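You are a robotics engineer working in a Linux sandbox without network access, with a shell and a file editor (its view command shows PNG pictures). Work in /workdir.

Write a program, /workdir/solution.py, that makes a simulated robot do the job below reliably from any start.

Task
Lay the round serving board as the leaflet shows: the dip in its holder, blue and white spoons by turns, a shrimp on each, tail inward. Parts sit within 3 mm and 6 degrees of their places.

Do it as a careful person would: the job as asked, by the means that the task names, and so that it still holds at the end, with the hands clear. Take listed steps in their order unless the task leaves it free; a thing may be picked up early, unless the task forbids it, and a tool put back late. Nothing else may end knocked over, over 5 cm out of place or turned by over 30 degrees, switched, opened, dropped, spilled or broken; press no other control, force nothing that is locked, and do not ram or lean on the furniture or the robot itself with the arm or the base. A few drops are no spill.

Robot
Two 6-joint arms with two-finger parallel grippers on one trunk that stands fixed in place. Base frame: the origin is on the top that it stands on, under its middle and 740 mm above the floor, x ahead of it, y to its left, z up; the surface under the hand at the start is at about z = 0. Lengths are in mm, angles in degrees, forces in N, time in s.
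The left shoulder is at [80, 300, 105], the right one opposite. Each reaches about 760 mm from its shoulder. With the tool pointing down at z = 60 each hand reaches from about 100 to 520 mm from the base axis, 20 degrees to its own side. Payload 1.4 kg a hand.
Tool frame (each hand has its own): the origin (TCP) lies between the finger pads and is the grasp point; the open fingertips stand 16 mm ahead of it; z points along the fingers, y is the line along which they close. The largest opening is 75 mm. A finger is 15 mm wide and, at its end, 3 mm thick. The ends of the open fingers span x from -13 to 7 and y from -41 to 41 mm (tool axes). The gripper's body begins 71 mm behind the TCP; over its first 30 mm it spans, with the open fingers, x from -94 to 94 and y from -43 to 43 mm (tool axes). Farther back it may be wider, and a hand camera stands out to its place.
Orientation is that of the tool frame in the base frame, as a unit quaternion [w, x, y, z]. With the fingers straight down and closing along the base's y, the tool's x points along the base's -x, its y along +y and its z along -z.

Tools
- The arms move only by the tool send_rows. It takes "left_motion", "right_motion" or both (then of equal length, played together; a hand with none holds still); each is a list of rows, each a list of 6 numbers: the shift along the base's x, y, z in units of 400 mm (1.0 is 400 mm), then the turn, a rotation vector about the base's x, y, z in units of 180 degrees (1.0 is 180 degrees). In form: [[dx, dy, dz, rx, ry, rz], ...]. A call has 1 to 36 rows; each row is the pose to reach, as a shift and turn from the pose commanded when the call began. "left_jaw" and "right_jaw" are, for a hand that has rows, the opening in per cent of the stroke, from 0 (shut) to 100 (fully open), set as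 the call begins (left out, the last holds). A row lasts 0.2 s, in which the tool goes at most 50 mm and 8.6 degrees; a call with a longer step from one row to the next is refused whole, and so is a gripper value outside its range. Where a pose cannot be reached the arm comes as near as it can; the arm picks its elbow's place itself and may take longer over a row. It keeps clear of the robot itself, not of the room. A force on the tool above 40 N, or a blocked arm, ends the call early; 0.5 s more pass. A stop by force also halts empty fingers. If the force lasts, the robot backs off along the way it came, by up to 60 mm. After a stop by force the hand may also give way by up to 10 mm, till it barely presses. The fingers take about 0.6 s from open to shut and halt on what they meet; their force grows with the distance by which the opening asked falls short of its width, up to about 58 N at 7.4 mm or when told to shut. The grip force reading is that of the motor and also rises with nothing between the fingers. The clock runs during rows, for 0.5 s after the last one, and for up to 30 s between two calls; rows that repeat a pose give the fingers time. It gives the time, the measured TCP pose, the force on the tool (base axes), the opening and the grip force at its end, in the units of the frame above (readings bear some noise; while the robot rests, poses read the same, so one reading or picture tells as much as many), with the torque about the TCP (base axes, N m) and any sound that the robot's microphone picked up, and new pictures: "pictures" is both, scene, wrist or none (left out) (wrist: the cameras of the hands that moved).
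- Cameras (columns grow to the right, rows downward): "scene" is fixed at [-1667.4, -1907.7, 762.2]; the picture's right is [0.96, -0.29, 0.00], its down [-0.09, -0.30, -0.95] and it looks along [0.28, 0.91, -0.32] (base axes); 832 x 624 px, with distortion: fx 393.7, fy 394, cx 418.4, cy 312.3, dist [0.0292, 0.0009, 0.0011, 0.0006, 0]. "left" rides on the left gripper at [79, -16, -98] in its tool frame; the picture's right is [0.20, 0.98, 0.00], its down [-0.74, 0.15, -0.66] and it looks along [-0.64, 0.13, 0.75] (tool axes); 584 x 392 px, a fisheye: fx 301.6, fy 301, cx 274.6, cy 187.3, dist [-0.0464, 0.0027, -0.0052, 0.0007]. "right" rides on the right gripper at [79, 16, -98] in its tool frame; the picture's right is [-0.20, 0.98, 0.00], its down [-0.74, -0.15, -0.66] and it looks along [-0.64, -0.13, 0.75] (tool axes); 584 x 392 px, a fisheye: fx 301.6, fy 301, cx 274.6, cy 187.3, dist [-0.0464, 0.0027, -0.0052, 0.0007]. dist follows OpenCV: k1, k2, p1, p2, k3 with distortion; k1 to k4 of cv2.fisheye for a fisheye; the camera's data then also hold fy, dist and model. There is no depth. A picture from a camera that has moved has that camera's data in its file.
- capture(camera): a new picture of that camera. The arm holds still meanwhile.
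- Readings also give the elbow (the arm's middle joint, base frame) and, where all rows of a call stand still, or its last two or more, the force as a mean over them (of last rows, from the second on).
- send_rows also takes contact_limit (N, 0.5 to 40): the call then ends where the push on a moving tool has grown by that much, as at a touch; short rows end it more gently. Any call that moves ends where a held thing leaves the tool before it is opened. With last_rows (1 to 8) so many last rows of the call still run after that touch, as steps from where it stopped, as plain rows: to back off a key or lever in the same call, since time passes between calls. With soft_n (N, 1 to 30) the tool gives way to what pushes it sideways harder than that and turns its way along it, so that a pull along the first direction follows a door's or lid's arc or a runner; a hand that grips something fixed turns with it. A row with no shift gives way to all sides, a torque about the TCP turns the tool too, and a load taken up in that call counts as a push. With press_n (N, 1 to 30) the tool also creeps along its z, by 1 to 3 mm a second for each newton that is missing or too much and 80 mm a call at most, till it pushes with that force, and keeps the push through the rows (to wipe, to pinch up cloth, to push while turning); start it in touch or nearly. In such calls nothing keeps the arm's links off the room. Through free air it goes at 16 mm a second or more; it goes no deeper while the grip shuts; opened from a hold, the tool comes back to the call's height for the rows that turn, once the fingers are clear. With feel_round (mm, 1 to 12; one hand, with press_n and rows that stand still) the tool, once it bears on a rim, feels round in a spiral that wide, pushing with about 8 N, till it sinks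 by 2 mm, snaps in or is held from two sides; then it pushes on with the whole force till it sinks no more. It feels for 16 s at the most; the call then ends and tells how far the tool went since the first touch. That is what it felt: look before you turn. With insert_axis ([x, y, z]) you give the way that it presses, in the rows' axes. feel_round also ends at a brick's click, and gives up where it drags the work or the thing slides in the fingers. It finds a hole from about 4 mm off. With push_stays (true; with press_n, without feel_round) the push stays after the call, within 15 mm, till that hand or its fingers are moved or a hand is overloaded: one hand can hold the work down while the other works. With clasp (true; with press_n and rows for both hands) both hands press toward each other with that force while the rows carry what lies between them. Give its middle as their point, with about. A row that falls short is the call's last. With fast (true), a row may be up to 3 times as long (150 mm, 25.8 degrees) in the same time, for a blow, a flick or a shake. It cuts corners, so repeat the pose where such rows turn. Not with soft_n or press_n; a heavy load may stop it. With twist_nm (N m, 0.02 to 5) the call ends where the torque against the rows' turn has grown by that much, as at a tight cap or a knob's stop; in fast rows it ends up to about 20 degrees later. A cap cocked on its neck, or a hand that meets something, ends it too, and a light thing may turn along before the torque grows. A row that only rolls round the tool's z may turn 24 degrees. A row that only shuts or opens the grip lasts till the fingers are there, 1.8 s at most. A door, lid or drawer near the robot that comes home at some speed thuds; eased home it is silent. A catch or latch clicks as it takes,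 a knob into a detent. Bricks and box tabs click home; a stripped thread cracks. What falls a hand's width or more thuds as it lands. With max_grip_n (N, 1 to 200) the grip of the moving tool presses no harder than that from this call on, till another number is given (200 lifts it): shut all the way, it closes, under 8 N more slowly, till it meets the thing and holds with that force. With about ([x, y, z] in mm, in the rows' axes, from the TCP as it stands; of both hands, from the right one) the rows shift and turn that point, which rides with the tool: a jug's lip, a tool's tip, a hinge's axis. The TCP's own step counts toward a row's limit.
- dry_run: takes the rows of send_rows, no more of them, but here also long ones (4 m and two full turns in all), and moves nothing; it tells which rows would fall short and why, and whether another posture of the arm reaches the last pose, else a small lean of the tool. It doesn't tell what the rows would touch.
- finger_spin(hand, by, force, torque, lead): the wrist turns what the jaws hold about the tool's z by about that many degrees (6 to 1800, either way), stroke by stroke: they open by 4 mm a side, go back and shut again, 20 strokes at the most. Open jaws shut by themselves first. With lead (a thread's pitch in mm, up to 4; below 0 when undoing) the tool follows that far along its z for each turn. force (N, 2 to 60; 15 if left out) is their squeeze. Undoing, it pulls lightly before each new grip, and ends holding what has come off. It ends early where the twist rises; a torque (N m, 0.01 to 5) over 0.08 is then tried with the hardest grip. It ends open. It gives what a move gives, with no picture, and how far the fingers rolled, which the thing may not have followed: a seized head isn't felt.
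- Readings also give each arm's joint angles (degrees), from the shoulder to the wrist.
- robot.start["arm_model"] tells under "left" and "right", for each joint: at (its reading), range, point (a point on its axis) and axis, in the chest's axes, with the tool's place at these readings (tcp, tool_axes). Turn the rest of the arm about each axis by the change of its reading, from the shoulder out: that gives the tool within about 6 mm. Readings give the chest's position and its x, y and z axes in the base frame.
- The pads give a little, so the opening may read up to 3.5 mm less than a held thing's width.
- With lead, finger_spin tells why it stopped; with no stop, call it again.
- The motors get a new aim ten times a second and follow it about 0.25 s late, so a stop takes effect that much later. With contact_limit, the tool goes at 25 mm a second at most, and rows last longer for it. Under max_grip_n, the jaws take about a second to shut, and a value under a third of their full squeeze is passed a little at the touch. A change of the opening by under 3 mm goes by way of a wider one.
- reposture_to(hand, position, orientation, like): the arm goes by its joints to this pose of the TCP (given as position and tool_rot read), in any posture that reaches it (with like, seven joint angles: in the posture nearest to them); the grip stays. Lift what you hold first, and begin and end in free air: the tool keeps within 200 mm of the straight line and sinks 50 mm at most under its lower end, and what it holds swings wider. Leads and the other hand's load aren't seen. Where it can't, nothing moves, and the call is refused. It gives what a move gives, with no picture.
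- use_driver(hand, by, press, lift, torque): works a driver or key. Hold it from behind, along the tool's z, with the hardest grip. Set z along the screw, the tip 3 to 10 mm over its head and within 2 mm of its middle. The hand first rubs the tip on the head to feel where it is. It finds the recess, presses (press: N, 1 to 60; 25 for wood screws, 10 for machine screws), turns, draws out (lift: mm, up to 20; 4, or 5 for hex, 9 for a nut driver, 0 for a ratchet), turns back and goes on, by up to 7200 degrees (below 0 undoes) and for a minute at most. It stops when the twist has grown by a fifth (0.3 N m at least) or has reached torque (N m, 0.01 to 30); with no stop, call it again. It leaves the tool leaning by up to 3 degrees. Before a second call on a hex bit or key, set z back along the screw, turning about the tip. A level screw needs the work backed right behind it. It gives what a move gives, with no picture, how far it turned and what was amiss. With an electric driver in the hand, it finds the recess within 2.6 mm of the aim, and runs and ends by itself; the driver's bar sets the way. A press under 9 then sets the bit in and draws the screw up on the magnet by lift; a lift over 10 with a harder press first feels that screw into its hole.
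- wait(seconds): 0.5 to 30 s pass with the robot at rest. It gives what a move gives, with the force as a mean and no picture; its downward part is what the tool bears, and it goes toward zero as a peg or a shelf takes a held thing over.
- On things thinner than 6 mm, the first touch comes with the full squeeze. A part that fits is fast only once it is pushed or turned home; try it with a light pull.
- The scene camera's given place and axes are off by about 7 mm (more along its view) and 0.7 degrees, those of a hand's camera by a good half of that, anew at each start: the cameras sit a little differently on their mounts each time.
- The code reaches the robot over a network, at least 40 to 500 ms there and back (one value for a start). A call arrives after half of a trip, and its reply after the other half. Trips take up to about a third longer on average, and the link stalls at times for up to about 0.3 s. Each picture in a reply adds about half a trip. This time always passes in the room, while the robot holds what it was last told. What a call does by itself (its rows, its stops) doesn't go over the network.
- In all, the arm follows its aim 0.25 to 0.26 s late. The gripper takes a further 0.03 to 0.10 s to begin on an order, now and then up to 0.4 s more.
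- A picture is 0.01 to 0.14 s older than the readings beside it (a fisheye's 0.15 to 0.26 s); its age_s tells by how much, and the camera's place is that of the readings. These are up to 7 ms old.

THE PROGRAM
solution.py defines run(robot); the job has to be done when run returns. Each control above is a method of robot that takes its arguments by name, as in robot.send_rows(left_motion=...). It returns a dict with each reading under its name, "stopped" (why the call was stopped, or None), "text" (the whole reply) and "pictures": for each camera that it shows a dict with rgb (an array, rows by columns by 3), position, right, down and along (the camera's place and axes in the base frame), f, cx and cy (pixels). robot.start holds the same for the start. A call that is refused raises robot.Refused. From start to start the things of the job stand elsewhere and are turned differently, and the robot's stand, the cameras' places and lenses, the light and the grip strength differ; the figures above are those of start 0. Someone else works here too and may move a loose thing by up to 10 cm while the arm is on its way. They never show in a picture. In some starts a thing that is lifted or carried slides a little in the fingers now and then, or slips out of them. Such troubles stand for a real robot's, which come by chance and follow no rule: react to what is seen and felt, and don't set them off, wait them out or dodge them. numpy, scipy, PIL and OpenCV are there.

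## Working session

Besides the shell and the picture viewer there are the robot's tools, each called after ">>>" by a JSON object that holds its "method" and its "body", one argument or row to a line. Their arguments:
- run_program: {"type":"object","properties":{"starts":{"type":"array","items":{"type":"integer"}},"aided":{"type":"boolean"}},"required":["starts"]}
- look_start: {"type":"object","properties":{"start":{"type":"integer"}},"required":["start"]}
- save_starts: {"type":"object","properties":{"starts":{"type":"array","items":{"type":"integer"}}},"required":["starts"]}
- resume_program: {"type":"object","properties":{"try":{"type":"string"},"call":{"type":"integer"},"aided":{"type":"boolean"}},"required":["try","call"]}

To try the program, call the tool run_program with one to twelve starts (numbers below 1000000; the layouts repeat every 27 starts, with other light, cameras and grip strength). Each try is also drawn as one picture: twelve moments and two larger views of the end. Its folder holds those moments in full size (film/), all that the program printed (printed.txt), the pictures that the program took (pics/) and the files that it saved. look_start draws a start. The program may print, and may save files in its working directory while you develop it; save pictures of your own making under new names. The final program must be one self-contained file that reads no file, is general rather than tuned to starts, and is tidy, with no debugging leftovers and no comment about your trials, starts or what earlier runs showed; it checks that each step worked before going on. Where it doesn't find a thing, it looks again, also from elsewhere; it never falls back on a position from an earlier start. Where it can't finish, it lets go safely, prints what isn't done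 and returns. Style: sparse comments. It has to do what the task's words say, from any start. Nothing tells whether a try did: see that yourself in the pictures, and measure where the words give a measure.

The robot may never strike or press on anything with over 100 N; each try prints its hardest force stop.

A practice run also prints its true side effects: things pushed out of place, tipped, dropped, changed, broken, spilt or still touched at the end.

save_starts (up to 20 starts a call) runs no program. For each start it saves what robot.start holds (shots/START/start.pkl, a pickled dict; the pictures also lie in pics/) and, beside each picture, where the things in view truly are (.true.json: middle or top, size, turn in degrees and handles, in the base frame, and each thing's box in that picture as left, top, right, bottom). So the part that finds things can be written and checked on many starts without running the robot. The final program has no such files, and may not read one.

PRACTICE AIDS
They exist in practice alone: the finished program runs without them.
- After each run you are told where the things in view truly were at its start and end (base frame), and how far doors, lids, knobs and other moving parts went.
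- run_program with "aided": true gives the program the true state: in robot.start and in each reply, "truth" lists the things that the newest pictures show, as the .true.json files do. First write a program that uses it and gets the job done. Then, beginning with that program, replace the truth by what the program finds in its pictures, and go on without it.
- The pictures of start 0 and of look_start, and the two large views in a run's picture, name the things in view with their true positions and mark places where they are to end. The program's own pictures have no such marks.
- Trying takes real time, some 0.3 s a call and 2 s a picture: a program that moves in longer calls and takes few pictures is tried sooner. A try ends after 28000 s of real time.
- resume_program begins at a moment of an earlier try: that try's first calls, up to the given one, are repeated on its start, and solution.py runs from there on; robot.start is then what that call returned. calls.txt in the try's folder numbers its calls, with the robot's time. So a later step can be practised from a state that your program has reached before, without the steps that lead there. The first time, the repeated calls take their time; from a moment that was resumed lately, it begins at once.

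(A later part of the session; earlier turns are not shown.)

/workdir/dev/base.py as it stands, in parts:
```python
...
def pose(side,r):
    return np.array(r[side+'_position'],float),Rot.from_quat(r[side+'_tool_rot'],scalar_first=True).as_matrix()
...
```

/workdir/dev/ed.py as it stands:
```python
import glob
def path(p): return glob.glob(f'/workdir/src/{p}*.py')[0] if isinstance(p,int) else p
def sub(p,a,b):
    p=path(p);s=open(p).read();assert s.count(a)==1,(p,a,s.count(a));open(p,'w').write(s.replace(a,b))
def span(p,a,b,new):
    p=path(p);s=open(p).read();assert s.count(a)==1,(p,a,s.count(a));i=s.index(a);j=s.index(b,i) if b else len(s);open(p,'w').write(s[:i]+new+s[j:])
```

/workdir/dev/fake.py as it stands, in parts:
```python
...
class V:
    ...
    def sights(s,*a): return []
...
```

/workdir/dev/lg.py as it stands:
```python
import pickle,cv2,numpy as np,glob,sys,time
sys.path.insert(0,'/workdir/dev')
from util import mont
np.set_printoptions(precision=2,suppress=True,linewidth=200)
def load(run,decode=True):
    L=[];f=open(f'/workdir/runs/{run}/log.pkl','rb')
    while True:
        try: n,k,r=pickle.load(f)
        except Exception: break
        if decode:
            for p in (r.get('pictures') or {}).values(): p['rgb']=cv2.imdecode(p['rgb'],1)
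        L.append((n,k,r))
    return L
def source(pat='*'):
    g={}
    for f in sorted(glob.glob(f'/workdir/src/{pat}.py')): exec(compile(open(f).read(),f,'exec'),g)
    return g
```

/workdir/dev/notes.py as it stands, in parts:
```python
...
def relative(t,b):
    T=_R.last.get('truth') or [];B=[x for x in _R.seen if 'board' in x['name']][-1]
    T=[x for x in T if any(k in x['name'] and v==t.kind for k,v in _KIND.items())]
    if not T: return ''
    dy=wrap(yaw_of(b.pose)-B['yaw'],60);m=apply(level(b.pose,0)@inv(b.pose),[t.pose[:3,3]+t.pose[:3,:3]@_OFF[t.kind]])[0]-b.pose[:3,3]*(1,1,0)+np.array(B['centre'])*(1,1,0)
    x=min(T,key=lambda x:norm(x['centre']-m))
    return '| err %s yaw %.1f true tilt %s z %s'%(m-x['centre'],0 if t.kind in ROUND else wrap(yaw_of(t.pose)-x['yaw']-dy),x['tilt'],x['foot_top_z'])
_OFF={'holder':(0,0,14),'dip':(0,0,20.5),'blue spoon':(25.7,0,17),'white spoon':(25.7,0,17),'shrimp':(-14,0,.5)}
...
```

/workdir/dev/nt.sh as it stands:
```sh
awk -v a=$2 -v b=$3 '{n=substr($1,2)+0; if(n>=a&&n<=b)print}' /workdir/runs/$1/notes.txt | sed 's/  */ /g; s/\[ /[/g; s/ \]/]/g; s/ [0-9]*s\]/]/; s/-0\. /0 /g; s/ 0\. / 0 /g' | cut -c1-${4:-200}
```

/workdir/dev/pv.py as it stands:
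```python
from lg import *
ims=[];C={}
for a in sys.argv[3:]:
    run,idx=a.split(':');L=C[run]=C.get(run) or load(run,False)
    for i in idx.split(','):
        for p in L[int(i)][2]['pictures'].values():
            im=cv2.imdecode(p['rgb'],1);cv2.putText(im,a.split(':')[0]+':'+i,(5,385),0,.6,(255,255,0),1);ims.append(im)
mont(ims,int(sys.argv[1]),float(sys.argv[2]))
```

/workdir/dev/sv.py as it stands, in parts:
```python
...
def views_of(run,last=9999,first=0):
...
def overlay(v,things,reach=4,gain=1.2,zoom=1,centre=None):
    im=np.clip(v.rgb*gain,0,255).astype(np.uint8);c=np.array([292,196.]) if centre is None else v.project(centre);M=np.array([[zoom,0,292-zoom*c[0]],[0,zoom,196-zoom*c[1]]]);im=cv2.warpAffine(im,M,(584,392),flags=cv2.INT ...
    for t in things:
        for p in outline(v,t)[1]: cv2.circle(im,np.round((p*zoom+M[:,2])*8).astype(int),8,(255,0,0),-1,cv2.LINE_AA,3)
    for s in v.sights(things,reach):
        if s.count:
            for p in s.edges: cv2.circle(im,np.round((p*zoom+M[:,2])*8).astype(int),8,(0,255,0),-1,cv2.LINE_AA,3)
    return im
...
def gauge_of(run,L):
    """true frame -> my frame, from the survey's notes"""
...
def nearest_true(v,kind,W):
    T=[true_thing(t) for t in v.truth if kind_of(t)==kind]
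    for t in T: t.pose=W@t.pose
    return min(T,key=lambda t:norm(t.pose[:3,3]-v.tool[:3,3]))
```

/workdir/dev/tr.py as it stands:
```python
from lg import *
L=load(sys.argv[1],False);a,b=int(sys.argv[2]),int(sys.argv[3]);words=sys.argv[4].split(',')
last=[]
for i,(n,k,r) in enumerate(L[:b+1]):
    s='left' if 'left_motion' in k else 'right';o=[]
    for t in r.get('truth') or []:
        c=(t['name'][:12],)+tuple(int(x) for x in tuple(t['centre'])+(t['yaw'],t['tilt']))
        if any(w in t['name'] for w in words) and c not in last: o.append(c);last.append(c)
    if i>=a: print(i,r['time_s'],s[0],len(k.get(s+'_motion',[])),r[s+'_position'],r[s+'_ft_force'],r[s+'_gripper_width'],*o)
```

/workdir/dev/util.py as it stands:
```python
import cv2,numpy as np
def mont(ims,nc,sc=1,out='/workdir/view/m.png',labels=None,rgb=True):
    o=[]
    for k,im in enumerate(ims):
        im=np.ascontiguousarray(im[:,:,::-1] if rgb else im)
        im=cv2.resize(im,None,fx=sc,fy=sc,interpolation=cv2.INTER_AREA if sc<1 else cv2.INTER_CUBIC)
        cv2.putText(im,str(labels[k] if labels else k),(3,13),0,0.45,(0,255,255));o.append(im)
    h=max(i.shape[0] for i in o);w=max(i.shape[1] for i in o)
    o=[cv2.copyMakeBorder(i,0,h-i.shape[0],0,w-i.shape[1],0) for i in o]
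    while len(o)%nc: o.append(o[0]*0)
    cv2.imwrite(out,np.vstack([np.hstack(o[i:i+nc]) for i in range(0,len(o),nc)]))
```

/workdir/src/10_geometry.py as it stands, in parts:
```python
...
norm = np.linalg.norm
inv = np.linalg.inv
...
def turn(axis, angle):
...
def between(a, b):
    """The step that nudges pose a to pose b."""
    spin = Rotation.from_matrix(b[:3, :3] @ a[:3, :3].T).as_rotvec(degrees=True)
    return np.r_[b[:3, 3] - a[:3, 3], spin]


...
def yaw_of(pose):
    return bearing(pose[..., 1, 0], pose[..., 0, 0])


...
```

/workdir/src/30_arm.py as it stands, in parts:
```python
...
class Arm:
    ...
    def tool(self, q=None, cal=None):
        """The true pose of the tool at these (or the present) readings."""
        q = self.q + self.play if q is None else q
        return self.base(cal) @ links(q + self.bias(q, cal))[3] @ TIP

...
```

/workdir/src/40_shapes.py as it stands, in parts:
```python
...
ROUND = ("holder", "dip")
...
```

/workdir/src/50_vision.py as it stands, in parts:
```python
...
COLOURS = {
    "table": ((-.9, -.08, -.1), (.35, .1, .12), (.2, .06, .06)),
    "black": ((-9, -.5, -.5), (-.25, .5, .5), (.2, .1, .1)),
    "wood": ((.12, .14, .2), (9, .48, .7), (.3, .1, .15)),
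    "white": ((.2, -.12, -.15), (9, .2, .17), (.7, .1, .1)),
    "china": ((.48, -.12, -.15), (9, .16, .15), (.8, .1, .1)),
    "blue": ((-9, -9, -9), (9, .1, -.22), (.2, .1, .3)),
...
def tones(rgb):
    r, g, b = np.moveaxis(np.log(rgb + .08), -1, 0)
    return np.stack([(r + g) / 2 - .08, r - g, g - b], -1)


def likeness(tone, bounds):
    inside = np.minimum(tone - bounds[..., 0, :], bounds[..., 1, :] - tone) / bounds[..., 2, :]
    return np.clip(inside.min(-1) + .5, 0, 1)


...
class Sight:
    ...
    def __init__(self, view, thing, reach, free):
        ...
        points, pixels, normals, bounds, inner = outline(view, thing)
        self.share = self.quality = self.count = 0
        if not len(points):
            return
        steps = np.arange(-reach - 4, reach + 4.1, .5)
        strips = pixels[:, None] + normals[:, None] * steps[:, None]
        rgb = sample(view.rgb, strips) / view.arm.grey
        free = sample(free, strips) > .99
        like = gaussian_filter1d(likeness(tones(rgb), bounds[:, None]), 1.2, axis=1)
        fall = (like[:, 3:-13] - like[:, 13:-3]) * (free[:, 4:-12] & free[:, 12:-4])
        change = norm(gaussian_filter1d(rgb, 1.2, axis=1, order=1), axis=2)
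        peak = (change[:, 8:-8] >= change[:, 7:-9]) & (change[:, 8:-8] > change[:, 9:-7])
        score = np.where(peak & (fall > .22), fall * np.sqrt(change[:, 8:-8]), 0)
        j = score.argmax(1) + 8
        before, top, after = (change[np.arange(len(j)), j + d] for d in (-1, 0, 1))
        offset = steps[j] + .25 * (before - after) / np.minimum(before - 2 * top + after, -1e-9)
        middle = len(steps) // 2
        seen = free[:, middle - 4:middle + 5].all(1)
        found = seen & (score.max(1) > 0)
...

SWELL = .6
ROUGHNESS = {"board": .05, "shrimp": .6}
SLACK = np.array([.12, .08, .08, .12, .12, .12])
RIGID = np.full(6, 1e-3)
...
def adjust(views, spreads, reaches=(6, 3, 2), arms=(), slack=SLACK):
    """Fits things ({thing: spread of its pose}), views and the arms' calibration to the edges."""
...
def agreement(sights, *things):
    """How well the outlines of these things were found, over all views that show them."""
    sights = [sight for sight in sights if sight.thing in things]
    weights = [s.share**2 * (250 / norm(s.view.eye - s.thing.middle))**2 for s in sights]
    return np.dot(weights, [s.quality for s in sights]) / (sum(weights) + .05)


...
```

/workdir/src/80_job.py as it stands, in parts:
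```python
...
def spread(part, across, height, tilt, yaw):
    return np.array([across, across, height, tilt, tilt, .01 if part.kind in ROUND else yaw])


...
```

```bash
cd /workdir && for s in 7 0 5 12; do echo "== $s"; sh dev/nt.sh 020_start$s 0 9999 150 | grep inspect | sed 's/inspect //; s/true tilt/tt/; s/ spoon//' | tail -$([ $s = 7 ] && echo 14 || echo 8); done
```

```text
== 7
[573] dip 0 0.91 [2.5 -3.5 -1.4 -4.5 -3.3 0.1] | err [1.1 -0.8 -2.] yaw 0.0 tt 0 z [28.0, 69.0]
[573] white 1 0.88 [7.9 0.9 4.1 -1. -11.6 0.6] | err [-1.7 0.4 -1.1] yaw 0.7 tt 12 z [14.0, 73.0]
[609] holder 0 0.91 [-0.6 0.1 -0.7 -1.3 -0.3 0.] | err [-0.8 0 -0.7] yaw 0.0 tt 0 z [17.0, 45.0]
[609] blue 0 0.85 [-0.4 0.4 0.1 1.1 0.4 -0.6] | err [-1.2 0.8 -0.1] yaw 1.5 tt 0 z [17.0, 51.0]
[609] blue 2 0.93 [-0.1 0.9 -1. 1.6 0.6 4.4] | err [-1.2 -1.6 -1.2] yaw 1.4 tt 0 z [17.0, 51.0]
[609] white 5 0.97 [-1.8 0.6 0.2 -0.2 1.2 -0.4] | err [-0.1 0.6 -0.3] yaw 0.6 tt 0 z [17.0, 51.0]
[609] white 3 0.96 [0.3 -0.5 0.1 -0.8 1.1 0.7] | err [-0.4 -1.4 -0.4] yaw 0.7 tt 0 z [17.0, 51.0]
[609] shrimp 3 0.95 [-0.1 1. -0.8 0.3 0.5 0.5] | err [-0.1 -0.2 -0.7] yaw 1.5 tt 0 z [27.0, 56.0]
[609] shrimp 4 0.89 [1.8 -0.5 0.5 -1.4 0.3 1.] | err [0.5 1.3 0.6] yaw 2.0 tt 0 z [27.0, 56.0]
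[609] shrimp 0 0.93 [-1.2 -0.2 0 -0.7 0.4 1.3] | err [-2.1 0.5 0.1] yaw 1.3 tt 0 z [27.0, 56.0]
[609] shrimp 5 0.92 [-2.1 0.8 -0.6 -1.4 0.7 -0.7] | err [-0.7 1.4 -0.4] yaw 1.3 tt 0 z [27.0, 56.0]
[609] shrimp 2 0.95 [0.7 0.3 -0.7 -0.1 1. 3.7] | err [-1.1 -0.7 -0.4] yaw 0.7 tt 0 z [27.0, 56.0]
[609] blue 4 0.85 [0.2 -0.3 0.6 -2. 1.6 0.3] | err [0.6 -0.2 -0.2] yaw 0.3 tt 0 z [17.0, 51.0]
[609] dip 0 0.83 [0.7 -0.9 -0.7 -1.2 -2.2 -0.] | err [0.2 -0.4 -1.2] yaw 0.0 tt 0 z [28.0, 69.0]
== 0
[83] holder 0 0.9 [-0.2 0.2 -0.3 -1. 1.5 0.] | err [-0.2 -0.6 -0.3] yaw 0.0 tt 0 z [17.0, 45.0]
[138] holder 0 0.83 [-0.2 -0.8 0 0. 2. -0.] | err [-0.3 -0.4 0.] yaw 0.0 tt 0 z [17.0, 45.0]
[138] dip 0 0.91 [3.1 -1.1 -0.5 -0.7 -2.2 0.] | err [0.3 -0.2 -1.] yaw 0.0 tt 0 z [28.0, 69.0]
== 5
[444] white 0 0.96 [-0.6 1. -0.5 0.4 0.5 0.2] | err [-0.1 1.8 -0.7] yaw -0.8 tt 0 z [17.0, 51.0]
[444] dip 0 0.77 [0.5 -0.2 -0.3 0.1 0.3 -0.] | err [0.6 0.2 -0.8] yaw 0.0 tt 0 z [28.0, 69.0]
[513] holder 0 0.88 [2.3 0.4 0.3 0.1 -3.9 0.] | err [0.8 0.1 0.3] yaw 0.0 tt 0 z [17.0, 45.0]
[513] blue 1 0.93 [0.3 1.9 0.1 2.1 0.2 1.2] | err [-1.8 -0.1 -0.] yaw 0.2 tt 0 z [17.0, 51.0]
[513] blue 5 0.94 [1.1 0.8 -1.2 -0.2 0.9 -0.3] | err [1.4 1.7 -1.6] yaw -0.3 tt 0 z [17.0, 51.0]
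[513] white 0 0.94 [-0.6 1.1 -0.4 0.7 0.9 0.4] | err [0 2. -0.8] yaw -0.6 tt 0 z [17.0, 51.0]
[513] dip 0 0.91 [2.2 -0.9 -0.6 -1.1 -2.3 -0.] | err [1.4 0.4 -1.1] yaw 0.0 tt 0 z [28.0, 69.0]
[513] blue 3 0.97 [1.8 0.3 -1.9 0.6 0.4 1.4] | err [0.1 -2.1 -2.1] yaw 0.4 tt 0 z [17.0, 51.0]
== 12
[248] blue 2 0.97 [1.5 0.5 -1.6 -0.6 1.3 0.1] | err [-2.3 0.6 -2.2] yaw -0.9 tt 0 z [17.0, 51.0]
[248] blue 4 0.94 [0.3 -0.6 0.5 -3. 1.3 -0.5] | err [0. -0.4 -0.1] yaw -0.5 tt 0 z [17.0, 51.0]
[248] blue 0 0.9 [-0.3 0.2 0.2 1.8 2.6 -0.2] | err [0 0.7 -1.] yaw -1.2 tt 0 z [17.0, 51.0]
[286] holder 0 0.9 [0.1 0.5 -0.9 -0.3 0.4 0.] | err [0 0.6 -0.9] yaw 0.0 tt 0 z [17.0, 45.0]
[286] blue 2 0.97 [1.1 0.2 -0.5 -0.7 1.6 0.3] | err [-1.9 0.6 -1.2] yaw -0.7 tt 0 z [17.0, 51.0]
[286] blue 4 0.85 [-1.2 -1.2 2.2 -5.3 3.1 -0.2] | err [0.3 0.5 0.7] yaw -0.3 tt 0 z [17.0, 51.0]
[286] blue 0 0.91 [-0.2 0.3 0.9 1.5 0.9 0.4] | err [-0.5 0.8 0.5] yaw -0.6 tt 0 z [17.0, 51.0]
[286] dip 0 0.86 [0.3 -0.4 -0.4 -1.7 0.6 0.] | err [-0.6 0.4 -0.9] yaw 0.0 tt 0 z [28.0, 69.0]
```

```bash
cd /workdir && sh dev/nt.sh 020_start8 270 290 170; cd dev; python tr.py 020_start8 283 290 white | cut -c1-170; python pv.py 2 0.9 020_start8:285,287
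```

```text
[271] set 0.84 [-0.2 0.8 -0.1 0 0 0.1] | err [0.7 -0.2 -0.2] yaw 0.1 true tilt 0 z [17.0, 51.0]
[271] plan white spoon [105.2 60.1 0.] seat 4 [inf 2.]
[271] fetch right [0 0 -0.] [79.9 31.4 -3.5 59.9 4.5 16.8]
[273] locate 1 0.97 [-0.1 0.7 -0.5 0 0 -0.1] est-true [-4.7 4.6 -0.4] yaw -0.8 tilt 0.1/0 z [0.0, 34.0]
[275] locate 2 0.98 [0.4 -0.1 0.1 0 0 -0.] est-true [-4.6 4.2 -0.3] yaw -0.8 tilt 0.0/0 z [0.0, 34.0]
[275] miss 25 [-1. -0.2 0.5 0 -0.2 0.2]
[277] locate 3 0.98 [0.4 0.1 0 0.1 0 -0.1] est-true [-4.4 3.9 -0.3] yaw -0.8 tilt 0.1/0 z [0.0, 34.0]
[277] miss 0 [-0.8 0.3 -0.2 0.2 -0.2 0.2]
[279] closed 42.8 0.95 [0.1 0.3 -0.2 0 -0.4 0.7] est-true [-4.8 5.1 -0.2] yaw -0.3 tilt 0.3/0 z [0.0, 34.0]
[281] gauge 42.8 0.95 0.95 [0.1 0.3 -0.3 0.2 0.1 0.1]
[281] deliver 4 [318.5 -461.2 17.] [-39. 15.1 16.5 56.9 3.6 55.5]
[283] gauge 42.8 0.48 0.51 [-0.1 -0.3 -0.5 -0.4 0.3 -1.4]
[283] board 0.37 0.94 [0.9 0.2 -0.1 0 -0.1 -0.] | err [-0.8 0.3 -1.2] yaw -0.1 true tilt 0 z [81.0, 116.0]
[285] gauge 42.8 0.54 0.58 [-0.5 -0.3 -0.9 -0.6 1.8 0.]
[285] board 0.15 0.93 [0.7 -0.3 -0.2 0 0 0.1] | err [-1.4 0.1 -1.1] yaw 0.5 true tilt 0 z [28.0, 62.0]
[285] miss [0.1 -2.5 -9.8 0.1 -0.1 -0.5]
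[287] gauge 42.8 0.52 0.82 [0.9 11.7 -6.6 34.6 -5.1 2.1]
[287] board 0.19 0.91 [0.9 -0.4 -0.3 0 0 0.] | err [-0.4 6.3 -25.7] yaw 3.3 true tilt 0 z [27.0, 62.0]
[287] miss [-2. -11.9 -2.7 -33.9 5.2 -2.]
[287] TROUBLE the white spoon has slid in the fingers
[288] deliver 4 [318.5 -461.2 17.] [-19.7 5.3 27.8 48.5 -30.8 74.7]
[290] gauge 42.8 0.36 0.52 [0.8 21.7 11.4 56.1 -4.9 -2.]
[290] board 0.66 0.86 [0.4 -0.1 0.1 -0.1 -0.1 0.] | err [-3. 11.4 -41.7] yaw -0.8 true tilt 33 z [67.0, 162.0]
[290] TROUBLE the right arm is too short
[290] deliver None [105.2 60.1 0.] [100.9 36.9 76.1 -116.5 -37.2 -0.2]
283 601.0 r 1 [331.0, -456.7, 107.5] [0.2, 0.4, -0.3] 42.8
284 603.8 r 7 [331.4, -457.2, 54.1] [-0.6, 0.8, -0.8] 42.8 ('white tastin', 329, -478, 45, -93, 0)
285 604.7 r 1 [331.4, -457.4, 54.0] [0.0, 0.1, -0.1] 42.8
286 606.6 r 3 [332.5, -459.8, 53.1] [-0.6, 0.9, 1.4] 42.8 ('white tastin', 330, -480, 45, -93, 0)
287 607.6 r 1 [332.5, -459.7, 53.0] [-0.4, 0.2, 0.7] 42.8
288 610.8 r 8 [332.2, -458.4, 111.7] [2.0, -0.4, -0.2] 42.8 ('white tastin', 329, -480, 103, -93, 0)
289 613.2 r 7 [332.7, -448.3, 103.5] [2.4, -1.4, 0.5] 42.8 ('white tastin', 330, -472, 114, -94, 33)
290 614.1 r 1 [332.7, -448.3, 103.5] [2.7, -0.5, 0.8] 42.8
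```

View /workdir/view/m.png

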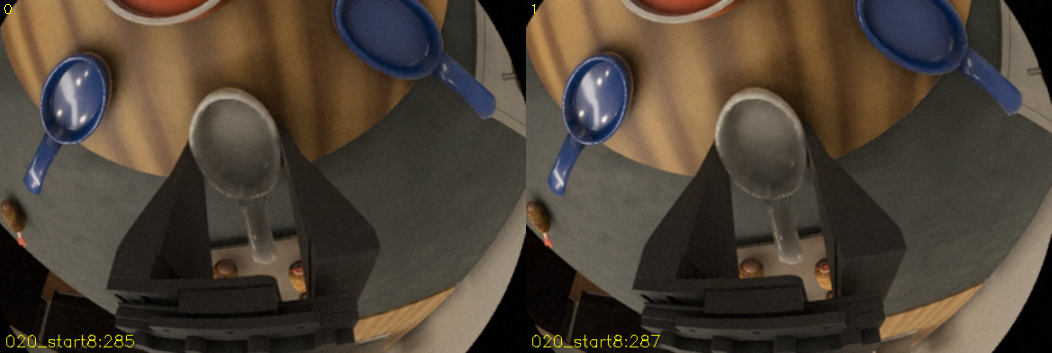

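```bash
cd /workdir && sh dev/nt.sh 020_start0 90 132 150 | cut -c1-140; sh dev/nt.sh 020_start3 500 508 150;  cd dev; python - <<'E'
from lg import *
L=load('020_start3',False)
for i in (501,503,525): print(i,L[i][2]['text'][:900].replace('\n',' | '));print()
E
```

```text
[90] locate 3 0.85 [0. -0.3 -0.2 0 0 -0.] est-true [1.5 0.7 0.7] yaw 0.0 tilt 0.2/0 z [0.0, 41.0]
[90] miss 0 [0.8 0.3 1.1 0.2 -0.5 -0.1]
[92] closed 47.3 0.8 [-0.3 0.1 1.1 0.3 0.2 -0.2] est-true [1.3 0.7 0.7] yaw 0.0 tilt 0.2/0 z [0.0, 41.0]
[94] gauge 47.3 0.87 0.88 [0. -0.1 -0.1 -0.1 -0.2 -0.]
[94] deliver 0 [236.2 -57.1 28.] [65.1 5. 22.8 61.9 -5.9 -90.5]
[97] gauge 47.3 0.42 0.53 [-20.3 10. 10.7 13.9 32.4 -0.2]
[97] board 0.76 0.84 [0.3 0.2 0.1 0.2 -0.1 -0.1] | err [-0.2 0.1 -0.3] yaw 0.0 true tilt 1 z [84.0, 126.0]
[99] gauge 47.3 0.3 0.5 [-9.5 5.9 -2.6 5.4 11.6 0.2]
[99] board 0.78 0.86 [0.2 0 0. 0.2 0 -0.1] | err [-5.3 3.7 -3.4] yaw 0.0 true tilt 0 z [47.0, 89.0]
[99] miss [11.4 -4.5 -16.7 -5.3 -12.2 0.]
[99] TROUBLE the dip has slid in the fingers
[100] deliver 0 [236.2 -57.1 28.] [71.3 -0.6 32. 54.7 -18.4 -99.8]
[102] gauge 47.3 0.32 0.65 [9.9 -3.2 4.9 -2.1 -12.3 0.3]
[102] board 0.81 0.0 [0. 0.2 0.2 0.2 0 0.] | err [0.7 -0.3 0.1] yaw 0.0 true tilt 12 z [82.0, 134.0]
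[104] gauge 47.3 0.4 0.44 [-10.2 2.2 -4.6 1.3 11.4 -0.2]
[104] board 0.84 0.9 [0.6 0 0.3 0.1 -0.1 -0.] | err [0.3 -0.9 -0.6] yaw 0.0 true tilt 1 z [46.0, 88.0]
[104] miss [3.7 1.2 -17.9 0.7 -0.6 -0.]
[106] gauge 47.3 0.46 0.62 [-5.7 0.9 -3.4 0.2 5.9 -0.1]
[106] board 0.84 0.92 [0.3 0.4 0.1 0.2 0 -0.1] | err [-3.6 -0.2 -3.7] yaw 0.0 true tilt 1 z [46.0, 88.0]
[106] miss [7.5 -0.6 -14.9 0.2 -6.2 -0.1]
[108] gauge 47.3 0.3 0.39 [-18.7 3.9 3.1 2.4 28. -1.]
[108] board 0.84 0.46 [0.6 0.1 0 0.2 0 -0.1] | err [-3. 0.2 -4.1] yaw 0.0 true tilt 2 z [38.0, 81.0]
[108] miss [2.7 0.4 -7.5 1.6 -5.2 -0.1]
[110] gauge 47.3 0.29 0.41 [-18.4 4.1 9.6 3.8 30.2 -1.3]
[110] board 0.86 0.4 [1.6 -0.3 0.1 0.2 -0.2 -0.2] | err [-3. 0.4 -3.5] yaw 0.0 true tilt 3 z [29.0, 73.0]
[110] miss [2.9 0.5 0.9 2.5 -5.6 -0.1]
[112] gauge 47.3 0.22 0.41 [-18. 4.3 10. 4.3 29.6 -1.1]
[112] board 0.88 0.43 [1.7 -0.4 0.2 0.1 -0.2 -0.2] | err [-3.1 0.4 -3.8] yaw 0.0 true tilt 3 z [29.0, 73.0]
[112] miss [3. 0.4 1.2 2.4 -5.6 -0.1]
[114] gauge 47.3 0.2 0.42 [-18.2 4.3 9.9 4.3 29.9 -1.]
[114] board 0.88 0.5 [1.9 -0.3 0.2 0.2 -0.2 -0.2] | err [-3.1 0.6 -4.] yaw 0.0 true tilt 3 z [29.0, 73.0]
[114] miss [2.9 0.1 1.4 2. -5.4 -0.1]
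[116] gauge 47.3 0.16 0.45 [-17.8 4.5 10.4 5. 29.3 -0.7]
[116] board 0.89 0.42 [1.8 -0.2 0.2 0.2 -0.2 -0.2] | err [-3.1 0.7 -4.] yaw 0.0 true tilt 2 z [29.0, 73.0]
[116] miss [2.9 0 1.4 1.8 -5.4 -0.1]
[118] gauge 47.3 0.22 0.44 [-12. 3. 4.8 3. 17.8 -0.5]
[118] board 0.86 0.52 [1.6 0.3 0.3 0.2 -0.2 -0.1] | err [-3.3 0.8 -4.] yaw 0.0 true tilt 2 z [29.0, 73.0]
[118] miss [3.2 -0.1 1.4 1.8 -5.4 -0.1]
[120] gauge 47.3 0.22 0.44 [-17.7 4.4 10.8 5.3 29.4 -0.6]
[120] board 0.87 0.36 [1.6 0.4 0.4 0.3 -0.2 -0.2] | err [-3.3 0.8 -4.] yaw 0.0 true tilt 2 z [29.0, 73.0]
[120] miss [3.1 -0.1 1.4 1.7 -5.3 -0.1]
[122] gauge 47.3 0.25 0.43 [-17.4 4.4 11. 5.3 28.9 -0.5]
[122] board 0.86 0.48 [1.7 0.4 0.4 0.3 -0.2 -0.1] | err [-3.3 -0.1 -3.9] yaw 0.0 true tilt 2 z [29.0, 73.0]
[122] miss [3.1 -0.3 1.3 1.5 -5.3 -0.1]
[124] gauge 47.3 0.22 0.45 [-17.5 4.6 10.8 5.6 28.9 -0.4]
[124] board 0.87 0.47 [1.7 0.3 0.4 0.3 -0.2 -0.2] | err [-3.2 0.1 -3.9] yaw 0.0 true tilt 2 z [29.0, 73.0]
[124] miss [3. -0.6 1.3 1.3 -5.2 -0.1]
[126] gauge 47.3 0.2 0.45 [-17.4 4.5 10.7 5.5 28.7 -0.4]
[126] board 0.85 0.45 [1.7 0.2 0.3 0.2 -0.2 -0.2] | err [-3.2 0.1 -3.9] yaw 0.0 true tilt 2 z [29.0, 73.0]
[126] miss [3. -0.6 1.3 1.3 -5.2 -0.1]
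[130] set 0.62 [1.5 0.7 0 0.1 0.2 -0.] | err [-0.4 -0.3 -0.5] yaw 0.0 true tilt 0 z [28.0, 69.0]
[500] set 0.93 [-1.1 0.7 0 0 0. -0.3] | err [-0.5 0.6 -0.] yaw -0.3 true tilt 0 z [27.0, 56.0]
[500] plan shrimp [176.8 -147.9 16.9] seat 2 [2.1 inf]
[500] fetch left [180. 0 -0.] [-79.6 54.8 -44.8 80.9 -0.4 52.8]
[502] locate 1 0.76 [0.1 -0.2 0 0 0 0.4] est-true [3.6 -5. -0.1] yaw -0.2 tilt 0.0/0 z [4.0, 33.0]
[504] locate 2 0.74 [0.3 0 0 0 0 -0.] est-true [3.8 -5.2 -0.1] yaw -0.2 tilt 0.0/0 z [4.0, 33.0]
[504] miss 25 [4.8 -26.5 -29.2 0.3 -0.4 -0.5]
[506] locate 3 0.74 [0.1 -0.4 0.5 -0.1 0 0.] est-true [3.5 -5.4 0.4] yaw -0.2 tilt 0.1/0 z [4.0, 33.0]
[506] miss 25 [7.1 -36.6 -29.8 0.2 -0.5 -0.4]
[508] locate 4 0.71 [0.2 0.1 -0.1 0 0 0.] est-true [3.7 -5.6 0.3] yaw -0.1 tilt 0.1/0 z [4.0, 33.0]
[508] miss 25 [7.2 -40.2 -34.3 1.6 -0.3 -0.1]
501 time_s: 883.3 | left_position: [168.4, -102.5, 95.1] | left_tool_rot: [-0.005, 0.912, 0.41, -0.005] | left_ft_force: [-1.1, 5.3, -1.0] | left_torque: [-0.04, 0.01, 0.05] | left_gripper_width: 40.3 | left_gripper_force: 0.1 | left_joint angles: [79.4, 41.3, 0.0, 55.1, 84.1, 89.3, -52.2] | left_elbow: [95.9, 109.1, 302.9] | right_position: [61.3, -448.2, 173.0] | right_tool_rot: [0.064, 0.705, 0.704, -0.062] | right_ft_force: [-0.6, -0.4, -0.2] | right_torque: [0.0, 0.0, 0.01] | right_gripper_width: 74.9 | right_gripper_force: 0.1 | right_joint angles: [-89.8, -25.2, 0.0, 112.0, 83.0, 89.9, 0.4] | right_elbow: [59.9, -207.9, 344.1] | left joints allow a turn about the tool's z of: [60.0, -40.0] | chest position: [0.1, -0.0, 104.9] | chest axes: [[1.0, 0.0, 0.0], [0.0, 1.0, 0.0], [0.0, 0.0, 1.0]]

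503 time_s: 885.2 | left_position: [170.3, -106.3, 87.3] | left_tool_rot: [-0.007, 0.911, 0.412, -0.005] | left_ft_force: [-1.5, 3.9, -1.1] | left_torque: [0.01, 0.03, 0.03] | left_gripper_width: 40.3 | left_gripper_force: 0.1 | left_joint angles: [79.2, 42.6, 0.0, 54.6, 83.4, 89.2, -52.1] | left_elbow: [97.1, 105.0, 299.1] | left hand out of reach, approached as far as the arm can: row 2 (row 2: the arm would meet the other arm; short by 11.0 mm and 0.0 degrees) | right_position: [61.4, -448.2, 173.0] | right_tool_rot: [0.064, 0.705, 0.704, -0.062] | right_ft_force: [-0.5, 0.4, 0.3] | right_torque: [0.0, 0.01, 0.01] | right_gripper_width: 74.9 | right_gripper_force: 0.1 | right_joint angles: [-89.7, -25.2, 0.0, 112.0, 83.0, 89.9, 0.4] | right_elbow: [59.9, -207.9, 344.1] | left joints allow a turn about the tool's z of: [60.0, -180.0] | chest position: [0.1, -0.0, 104.9] | chest axes: [[1.0, 0.0, 0.0], [0.0, 1.0, 0.0], [0.0, 0.0,

525 time_s: 933.2 | left_position: [198.2, 487.1, 207.3] | left_tool_rot: [0.059, -0.286, 0.956, 0.034] | left_ft_force: [-1.7, -0.8, -2.7] | left_torque: [0.01, -0.03, -0.02] | left_gripper_width: 40.3 | left_gripper_force: 0.1 | left_joint angles: [-50.7, -3.7, 0.0, 88.4, 87.5, 89.4, -17.4] | left_elbow: [62.0, 302.1, 367.9] | left hand out of reach, approached as far as the arm can: row 9 (row 9: joint 4 at its end (1 is at the shoulder); short by 25.0 mm and 8.0 degrees) | right_position: [60.1, -445.0, 170.8] | right_tool_rot: [0.054, 0.703, 0.706, -0.061] | right_ft_force: [0.4, 1.1, -1.6] | right_torque: [0.06, -0.01, -0.03] | right_gripper_width: 74.9 | right_gripper_force: 0.0 | right_joint angles: [-89.3, -25.2, 0.0, 112.6, 83.3, 90.6, 0.3] | right_elbow: [59.0, -208.2, 344.1] | left joints allow a turn about the tool's z of: [100.0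, -140.0] | chest position: [0.1, -0.0, 104.9] | chest axes: [[1.0, 0.0, 0.0], [0.0, 1.0, 
```

```bash
cd /workdir/dev && cat > d1.py <<'E'
"""dataset of held / locate / inspect views of a batch"""
from sv import *
import re
def cases(run):
    S,V,L=views_of(run);W=gauge_of(run,L);out=[];kind=None
    for l in open(f'/workdir/runs/{run}/notes.txt'):
        m=re.match(r'\[(\d+) \d+s\] +(\w+) ?([a-z ]*)',l)
        if not m: continue
        i=int(m[1])
        if m[2]=='plan': kind=m[3].strip()
        if m[2] in('gauge','closed','locate','set') and i in V: out.append((m[2],kind,i))
        if m[2]=='inspect' and (not out or out[-1][2]!=i): out.append(('inspect',None,i))
    return S,V,W,out
if __name__=='__main__':
    ims=[]
    for a in sys.argv[1:]:
        run,idx=a.split(':');S,V,W,C=cases(run)
        for i in map(int,idx.split(',')):
            k=[c[1] for c in C if c[2]==i][0];t=nearest_true(V[i],k,W);ims.append(overlay(V[i],[t],4,1.5,1.5,t.middle))
    mont(ims,3,.7)
E
python d1.py 020_start0:94,99,110 020_start8:285 020_start5:343 020_start7:538
```

```text
(no output)
```

View /workdir/view/m.png

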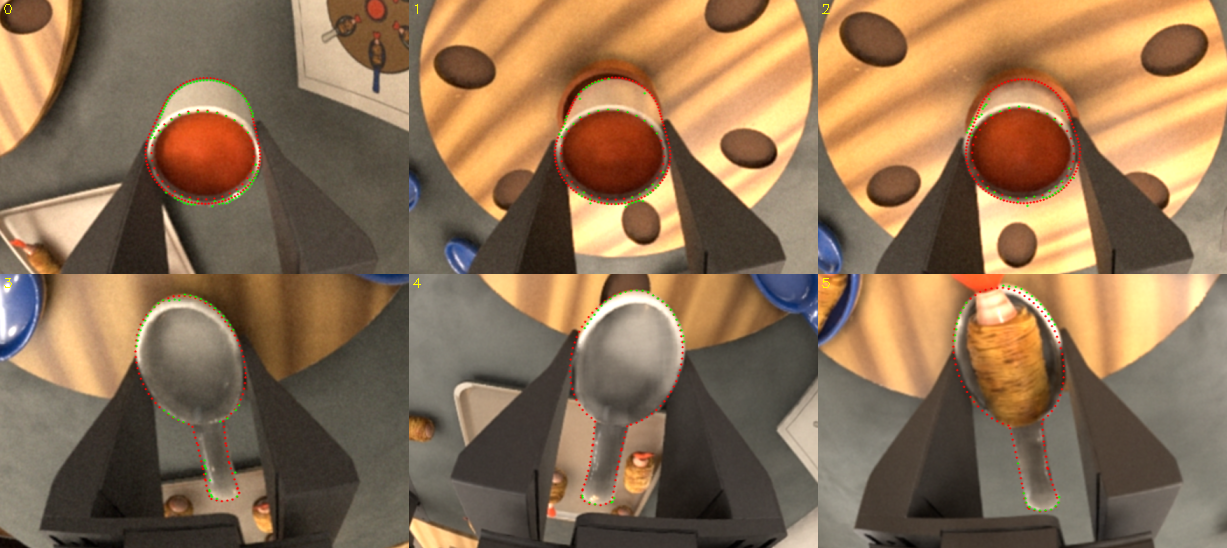

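```bash
cd /workdir/dev && python - <<'E'
from ed import *
sub(50,'''    "china":''','''    "shaded": ((-1, -.15, -.2), (9, .36, .36), (.2, .1, .1)),
    "china":''')
span(50,"        like = gaussian_filter1d(likeness","        change = norm(",'''        tone = tones(rgb)
        like = gaussian_filter1d(likeness(tone, bounds[:, None]), 1.2, axis=1)
        fall = like[:, 3:-13] - like[:, 13:-3]
        if thing.shape[0][0] == "white" and norm(thing.middle - view.eye) < SHADE:
            # Under the hand, white may be darker than what lies behind it.
            within, beyond = (gaussian_filter1d(tone, 1.2, axis=1)[:, k:k - 16] for k in (4, 12))
            step = np.minimum(1.6 * norm(within - beyond, axis=2), .5)
            fall = np.maximum(fall, likeness(within, np.array(COLOURS["shaded"])) * step)
        fall *= free[:, 4:-12] & free[:, 12:-4]
''')
sub(50,"SWELL = .6\n","SWELL, SHADE = .6, 190\n")
E
cat > d2.py <<'E'
from d1 import *
runs=sys.argv[1:]
D=[cases(r) for r in runs]
for shade in (0,190):
    G['SHADE']=shade;R={}
    for run,(S,V,W,C) in zip(runs,D):
        n=0
        for what,kind,i in C:
            if what not in('closed','gauge') or (shade==0 and kind not in('dip','white spoon')): continue
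            v=V[i]
            try: t=nearest_true(v,kind,W)
            except ValueError: continue
            if what=='closed':
                if kind in ROUND: t.pose=t.pose@turn(2,yaw_of(v.tool)-yaw_of(t.pose))
                adjust([v],{t:spread(t,2,.5,.5,2)},(8,4,2),slack=RIGID);held=inv(v.tool)@t.pose;n=0;continue
            n+=1
            if n>4 or v.opening<15: continue
            t.pose=e=v.tool@held
            if kind=='dip': t.hidden_below=45
            if kind=='holder': t.hidden_below=23
            st=agreement(v.sights([t],2),t)
            sc=agreement(adjust([v],{t:np.array([1.5,.5,2.5,1.5,5,.01 if kind in ROUND else 1.5])},(10,5,3,2),slack=RIGID),t)
            d=between(np.eye(4),inv(e)@t.pose);R.setdefault(kind,[]).append([st,sc,*d])
            if shade and (st<.55 or sc>st+.15): print('  ',run,i,kind,round(st,2),round(sc,2),d)
    for k,r in R.items():
        r=np.array(r);print(shade,k,len(r),'steady',np.percentile(r[:,0],[0,10,50]),'fit',np.percentile(r[:,1],[0,10,50]),'dev90',np.percentile(abs(r[:,2:]),90,axis=0))
E
python d2.py 020_start{0,3,5,7,8,12}
```

```text
bash:  6177 Killed                     python d2.py 020_start{0,3,5,7,8,12}
```

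```bash
cd /workdir/dev && free -g | head -2; python - <<'E'
from ed import *
F='/workdir/dev/d2.py'
sub(F,"""D=[cases(r) for r in runs]
for shade in (0,190):
    G['SHADE']=shade;R={}
    for run,(S,V,W,C) in zip(runs,D):
""","""R={}
for run in runs:
    V=None;S,V,W,C=cases(run)
    for shade in (0,190):
        G['SHADE']=shade
""")
sub(F,"R.setdefault(kind,[])","R.setdefault((kind,shade),[])")
sub(F,"    for k,r in R.items():\n        r=np.array(r);print(shade,k","if 1:\n    for k,r in sorted(R.items()):\n        r=np.array(r);print(k")
E
python d2.py 020_start{0,3,5,7,8,12}
```

```text
               total        used        free      shared  buff/cache   available
Mem:               3           0           3           0           0           3
   020_start0 59 holder 0.01 0.91 [ 2.17  0.13 -1.43 -0.35  0.66  0.01]
   020_start0 61 holder 0.07 0.87 [ 2.17  0.07 -1.4  -0.33  0.59 -0.  ]
   020_start0 63 holder 0.06 0.93 [ 2.15  0.04 -1.38 -0.31  0.68 -0.  ]
   020_start3 223 dip 0.56 0.86 [ 4.27 -0.34  0.06 -0.15 -9.28 -0.1 ]
   020_start5 76 holder 0.16 0.91 [ 0.73  0.1  -3.14 -0.18  0.33  0.  ]
   020_start5 78 holder 0.14 0.87 [ 0.57  0.07 -3.27 -0.26  0.56  0.  ]
   020_start5 80 holder 0.12 0.86 [ 0.66  0.07 -3.17 -0.21  0.45  0.  ]
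   020_start5 122 dip 0.0 0.0 [ 0.  0.  0. -0. -0. -0.]
   020_start5 124 dip 0.0 0.0 [-0.  0.  0.  0. -0. -0.]
   020_start5 560 white spoon 0.41 0.87 [-2.04  0.08  1.72 -0.45 -0.97 -3.92]
   020_start5 562 white spoon 0.41 0.74 [-2.15  0.05  1.83 -0.49 -1.03 -4.07]
   020_start5 564 white spoon 0.6 0.83 [-2.3   0.15  1.48  0.46  0.41 -2.17]
   020_start5 566 white spoon 0.5 0.85 [-2.75  0.22  1.5  -0.55  1.36 -1.73]
   020_start7 146 blue spoon 0.77 0.95 [ 0.48 -0.2   0.31  0.22  0.51  0.36]
   020_start7 148 blue spoon 0.74 0.91 [ 0.37 -0.22  0.5   0.2   0.6   0.4 ]
   020_start7 188 blue spoon 0.71 0.92 [ 0.46 -0.27 -0.54  0.63  1.57 -0.14]
   020_start7 190 blue spoon 0.7 0.88 [ 0.46 -0.24 -0.43  0.53  1.32 -0.17]
   020_start7 377 shrimp 0.51 0.62 [ 0.24  0.15 -1.66  0.11  1.75  0.87]
   020_start7 379 shrimp 0.49 0.54 [ 0.5   0.25 -0.36  0.03 -0.07  0.43]
   020_start7 381 shrimp 0.51 0.46 [ 0.41  0.13 -1.35  0.32  1.27  0.87]
   020_start7 621 white spoon 0.53 0.56 [ 0.19  0.14  2.31 -0.95 -2.49  0.22]
   020_start7 623 white spoon 0.46 0.46 [-0.47  0.11  1.41 -0.51 -0.09 -0.29]
   020_start7 625 white spoon 0.4 0.44 [-0.79  0.07  1.08 -0.1   0.78 -0.63]
   020_start7 627 white spoon 0.41 0.41 [-0.34  0.13  1.57 -0.3  -0.81 -0.43]
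   020_start8 142 blue spoon 0.61 0.77 [ 1.25 -0.18 -0.96  0.66  0.04  0.45]
   020_start8 198 blue spoon 0.69 0.9 [-0.23 -0.36  0.16  0.09  2.61 -0.19]
   020_start8 200 blue spoon 0.69 0.89 [ 0.28 -0.39 -0.29  0.36  1.72  0.03]
   020_start8 261 white spoon 0.55 0.57 [ 0.43 -0.09 -0.76 -0.12  0.04  0.24]
   020_start12 163 blue spoon 0.75 0.91 [ 0.28  0.1   0.1  -1.5   1.17 -0.7 ]
   020_start12 165 blue spoon 0.78 0.93 [ 0.09  0.02  0.36 -1.6   1.22 -0.69]
('blue spoon', 190) 72 steady [0.56 0.69 0.84] fit [0.56 0.84 0.92] dev90 [0.73 0.36 0.87 0.78 1.4  0.7 ]
('dip', 0) 56 steady [0.   0.19 0.74] fit [0.   0.58 0.77] dev90 [2.14 0.56 1.28 0.59 4.19 0.12]
('dip', 190) 56 steady [0.   0.8  0.95] fit [0.   0.85 0.95] dev90 [2.42 0.29 0.87 0.52 4.33 0.13]
('holder', 190) 27 steady [0.01 0.1  0.87] fit [0.84 0.84 0.93] dev90 [1.72 0.12 2.16 0.61 1.07 0.01]
('shrimp', 190) 36 steady [0.49 0.59 0.78] fit [0.46 0.61 0.79] dev90 [0.34 0.19 0.91 0.32 1.01 0.42]
('white spoon', 0) 64 steady [0.08 0.39 0.75] fit [0.22 0.39 0.76] dev90 [0.5  0.13 0.78 0.57 1.14 0.68]
('white spoon', 190) 64 steady [0.4  0.53 0.86] fit [0.41 0.64 0.86] dev90 [0.69 0.18 1.4  0.66 1.4  0.65]
```

```bash
cd /workdir && sh dev/nt.sh 020_start3 46 260 150 | grep -E "plan|set|inspect|deliver" | cut -c1-125; sh dev/nt.sh 020_start3 64 76 150 | grep -v gauge| cut -c1-125;  sh dev/nt.sh 020_start3 106 130 150 | cut -c1-125
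```

```text
[60] deliver None [443. 358.1 0.] [24.7 27.8 11.3 49.7 -24.9 -75.2]
[67] plan holder [441.2 361. 0.] seat 0 [1.6 inf]
[79] deliver 0 [294.4 236.3 17.] [-0.3 -6.4 42.2 55. -7.7 -99.]
[95] set 0.97 [0.1 0.4 0 0 0 -0.] | err [-0.9 0.4 0.] yaw 0.0 true tilt 0 z [17.0, 45.0]
[103] inspect holder 0 0.99 [0.3 0.1 -0.1 0.1 0.2 0.] | err [-0.7 0.2 -0.1] yaw 0.0 true tilt 0 z [17.0, 45.0]
[103] plan dip [436.7 49.4 -0.] seat 0 [1.1 4.2]
[113] deliver 0 [294.2 236.4 28.] [5.7 -9. 39.5 60.2 -15.5 -93.1]
[205] set 0.79 [-0.8 5.9 0.2 -0.2 0 0.] | err [-0.8 2.9 -5.4] yaw 0.0 true tilt 13 z [26.0, 81.0]
[213] inspect holder 0 0.91 [0.4 0.3 -0.2 0.8 -0.8 -0.] | err [-0.9 0.1 -0.2] yaw 0.0 true tilt 0 z [17.0, 45.0]
[213] inspect dip 0 0.82 [-0.1 -0.3 4.5 -9. 3.3 0.] | err [-0.3 0.1 -1.3] yaw 0.0 true tilt 13 z [26.0, 81.0]
[213] plan dip [294.1 236.6 32.5] seat 0 [0.9 inf]
[223] deliver 0 [294. 236.9 28.] [-1.5 -8.8 36.6 63. -5.3 -100.3]
[245] set 0.63 [0.1 0.4 0 0.1 0 -0.] | err [0.1 -0.6 -0.5] yaw 0.0 true tilt 0 z [28.0, 69.0]
[253] inspect holder 0 0.89 [-1.3 -0.2 -0.7 -0.8 1.2 -0.] | err [-0.9 -0.4 -0.7] yaw 0.0 true tilt 0 z [17.0, 45.0]
[253] inspect dip 0 0.93 [0.9 -1.5 -0.7 -3. -1.2 0.] | err [0.6 -1.2 -1.2] yaw 0.0 true tilt 0 z [28.0, 69.0]
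[253] plan blue spoon [432.5 455.7 -0.] seat 0 [2.1 inf]
[64] miss [1.7 -2.9 -0.7 -0.6 -0.7 -0.]
[67] plan holder [441.2 361. 0.] seat 0 [1.6 inf]
[67] fetch left [0 0 8.] [18.1 25.1 9.2 56. -7.1 -99.6]
[69] locate 1 0.76 [-0.2 -0.6 0.1 0 0. 30.] est-true [-1.7 -5.9 0.4] yaw 0.0 tilt 0.0/0 z [0.0, 28.0]
[71] locate 2 0.84 [0.1 0.2 0.3 0 0 0.] est-true [-1.6 -6.1 0.8] yaw 0.0 tilt 0.0/0 z [0.0, 28.0]
[71] miss 25 [0.8 -1. 1. 0.3 -0.3 -0.1]
[73] locate 3 0.85 [0.2 -0.1 0.3 0 0 -0.] est-true [-1.8 -6.2 1.1] yaw 0.0 tilt 0.0/0 z [0.0, 28.0]
[73] miss 0 [0.3 -1.3 1.3 0.2 -0.2 -0.1]
[75] locate 4 0.89 [0.1 -0.1 -0.2 0 0 -0.] est-true [-1.9 -6.2 0.9] yaw 0.0 tilt 0.0/0 z [0.0, 28.0]
[75] miss 0 [0.9 -0.7 1.2 0.3 -0.4 -0.]
[107] locate 2 0.76 [-0.4 -0.3 0.4 0 0 -0.] est-true [-5.9 3.7 0.6] yaw 0.0 tilt 0.0/0 z [0.0, 41.0]
[107] miss 25 [1.6 0.2 0.1 -0.1 0.1 0.1]
[109] locate 3 0.7 [0.1 0.1 -0.6 0 0. 0.] est-true [-6. 3.7 -0.1] yaw 0.0 tilt 0.0/0 z [0.0, 41.0]
[109] miss 0 [0. 1.5 0.3 -0.2 0 0.2]
[111] closed 47.4 0.51 [-0.8 -0.2 0.5 0 -0.1 0.2] est-true [-5.7 3.5 -0.1] yaw 0.0 tilt 0.2/0 z [0.0, 41.0]
[113] gauge 47.4 0.69 0.69 [-0.1 -0.1 0.1 -0.3 0.1 -0.]
[113] deliver 0 [294.2 236.4 28.] [5.7 -9. 39.5 60.2 -15.5 -93.1]
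[116] gauge 47.4 0.54 0.96 [-2.9 8. -3.4 10.2 3. -0.2]
[116] board 0.8 0.79 [-0.1 0.2 -0.5 0.2 0 -0.1] | err [-2.2 3.8 -3.6] yaw 0.0 true tilt 1 z [86.0, 128.0]
[118] gauge 47.4 0.95 0.95 [0.5 -1.9 0.6 -2.8 -0.7 0.]
[118] board 0.84 0.1 [0.6 -0.1 -0.1 0.1 0 0.1] | err [-1.5 3.3 -5.1] yaw 0.0 true tilt 10 z [47.0, 98.0]
[118] miss [2. -1.3 -19.4 -0.7 -0.5 -0.]
[120] gauge 47.4 0.92 0.94 [0.6 -1.9 0.8 -2.7 -0.8 0.]
[120] board 0.84 0.0 [0.3 -0.1 -0.1 0.1 0 0.] | err [-1.9 2.9 -4.3] yaw 0.0 true tilt 10 z [45.0, 96.0]
[120] miss [-0.7 -1.9 -17.2 -0.8 -0.4 -0.]
[122] gauge 47.4 0.91 0.91 [0.5 -1.8 0.6 -2.7 -0.7 0.]
[122] board 0.83 0.0 [0.5 0 0 0.1 0 0.] | err [-2. 3.6 -4.3] yaw 0.0 true tilt 10 z [45.0, 96.0]
[122] miss [0.4 -1.6 -17.2 -0.7 -0.6 -0.]
[124] gauge 47.4 0.91 0.94 [0.5 -1.9 0.7 -2.8 -0.7 0.]
[124] board 0.82 0.0 [0.2 0.2 -0.2 0.1 0 0.1] | err [-1.2 3.3 -5.1] yaw 0.0 true tilt 10 z [46.0, 98.0]
[124] miss [0.6 -0.1 -18.4 -0.3 -0.6 -0.]
[126] gauge 47.4 0.91 0.91 [0.2 -1.2 0.5 -1.7 -0.2 0.]
[126] board 0.83 0.05 [0.3 0.4 -0.3 0.1 0 0.] | err [-2.2 3.3 -5.2] yaw 0.0 true tilt 10 z [38.0, 89.0]
[126] miss [1. -0.1 -10.3 -0.1 -1.7 -0.]
[128] gauge 47.4 0.91 0.91 [0.2 -1.2 0.6 -1.7 -0.2 0.]
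[128] board 0.84 0.0 [0.5 1. -0.6 0.3 0 0.] | err [-1.5 3.6 -5.3] yaw 0.0 true tilt 11 z [37.0, 90.0]
[128] miss [0.2 1.8 -10.2 0.5 -1.6 -0.]
[129] gauge 47.4 0.91 0.91 [0.2 -1.2 0.5 -1.6 -0.2 0.]
[129] board 0.83 0.0 [0.5 1. -0.6 0.3 0 0.] | err [-1.5 3.6 -5.3] yaw 0.0 true tilt 11 z [37.0, 90.0]
```

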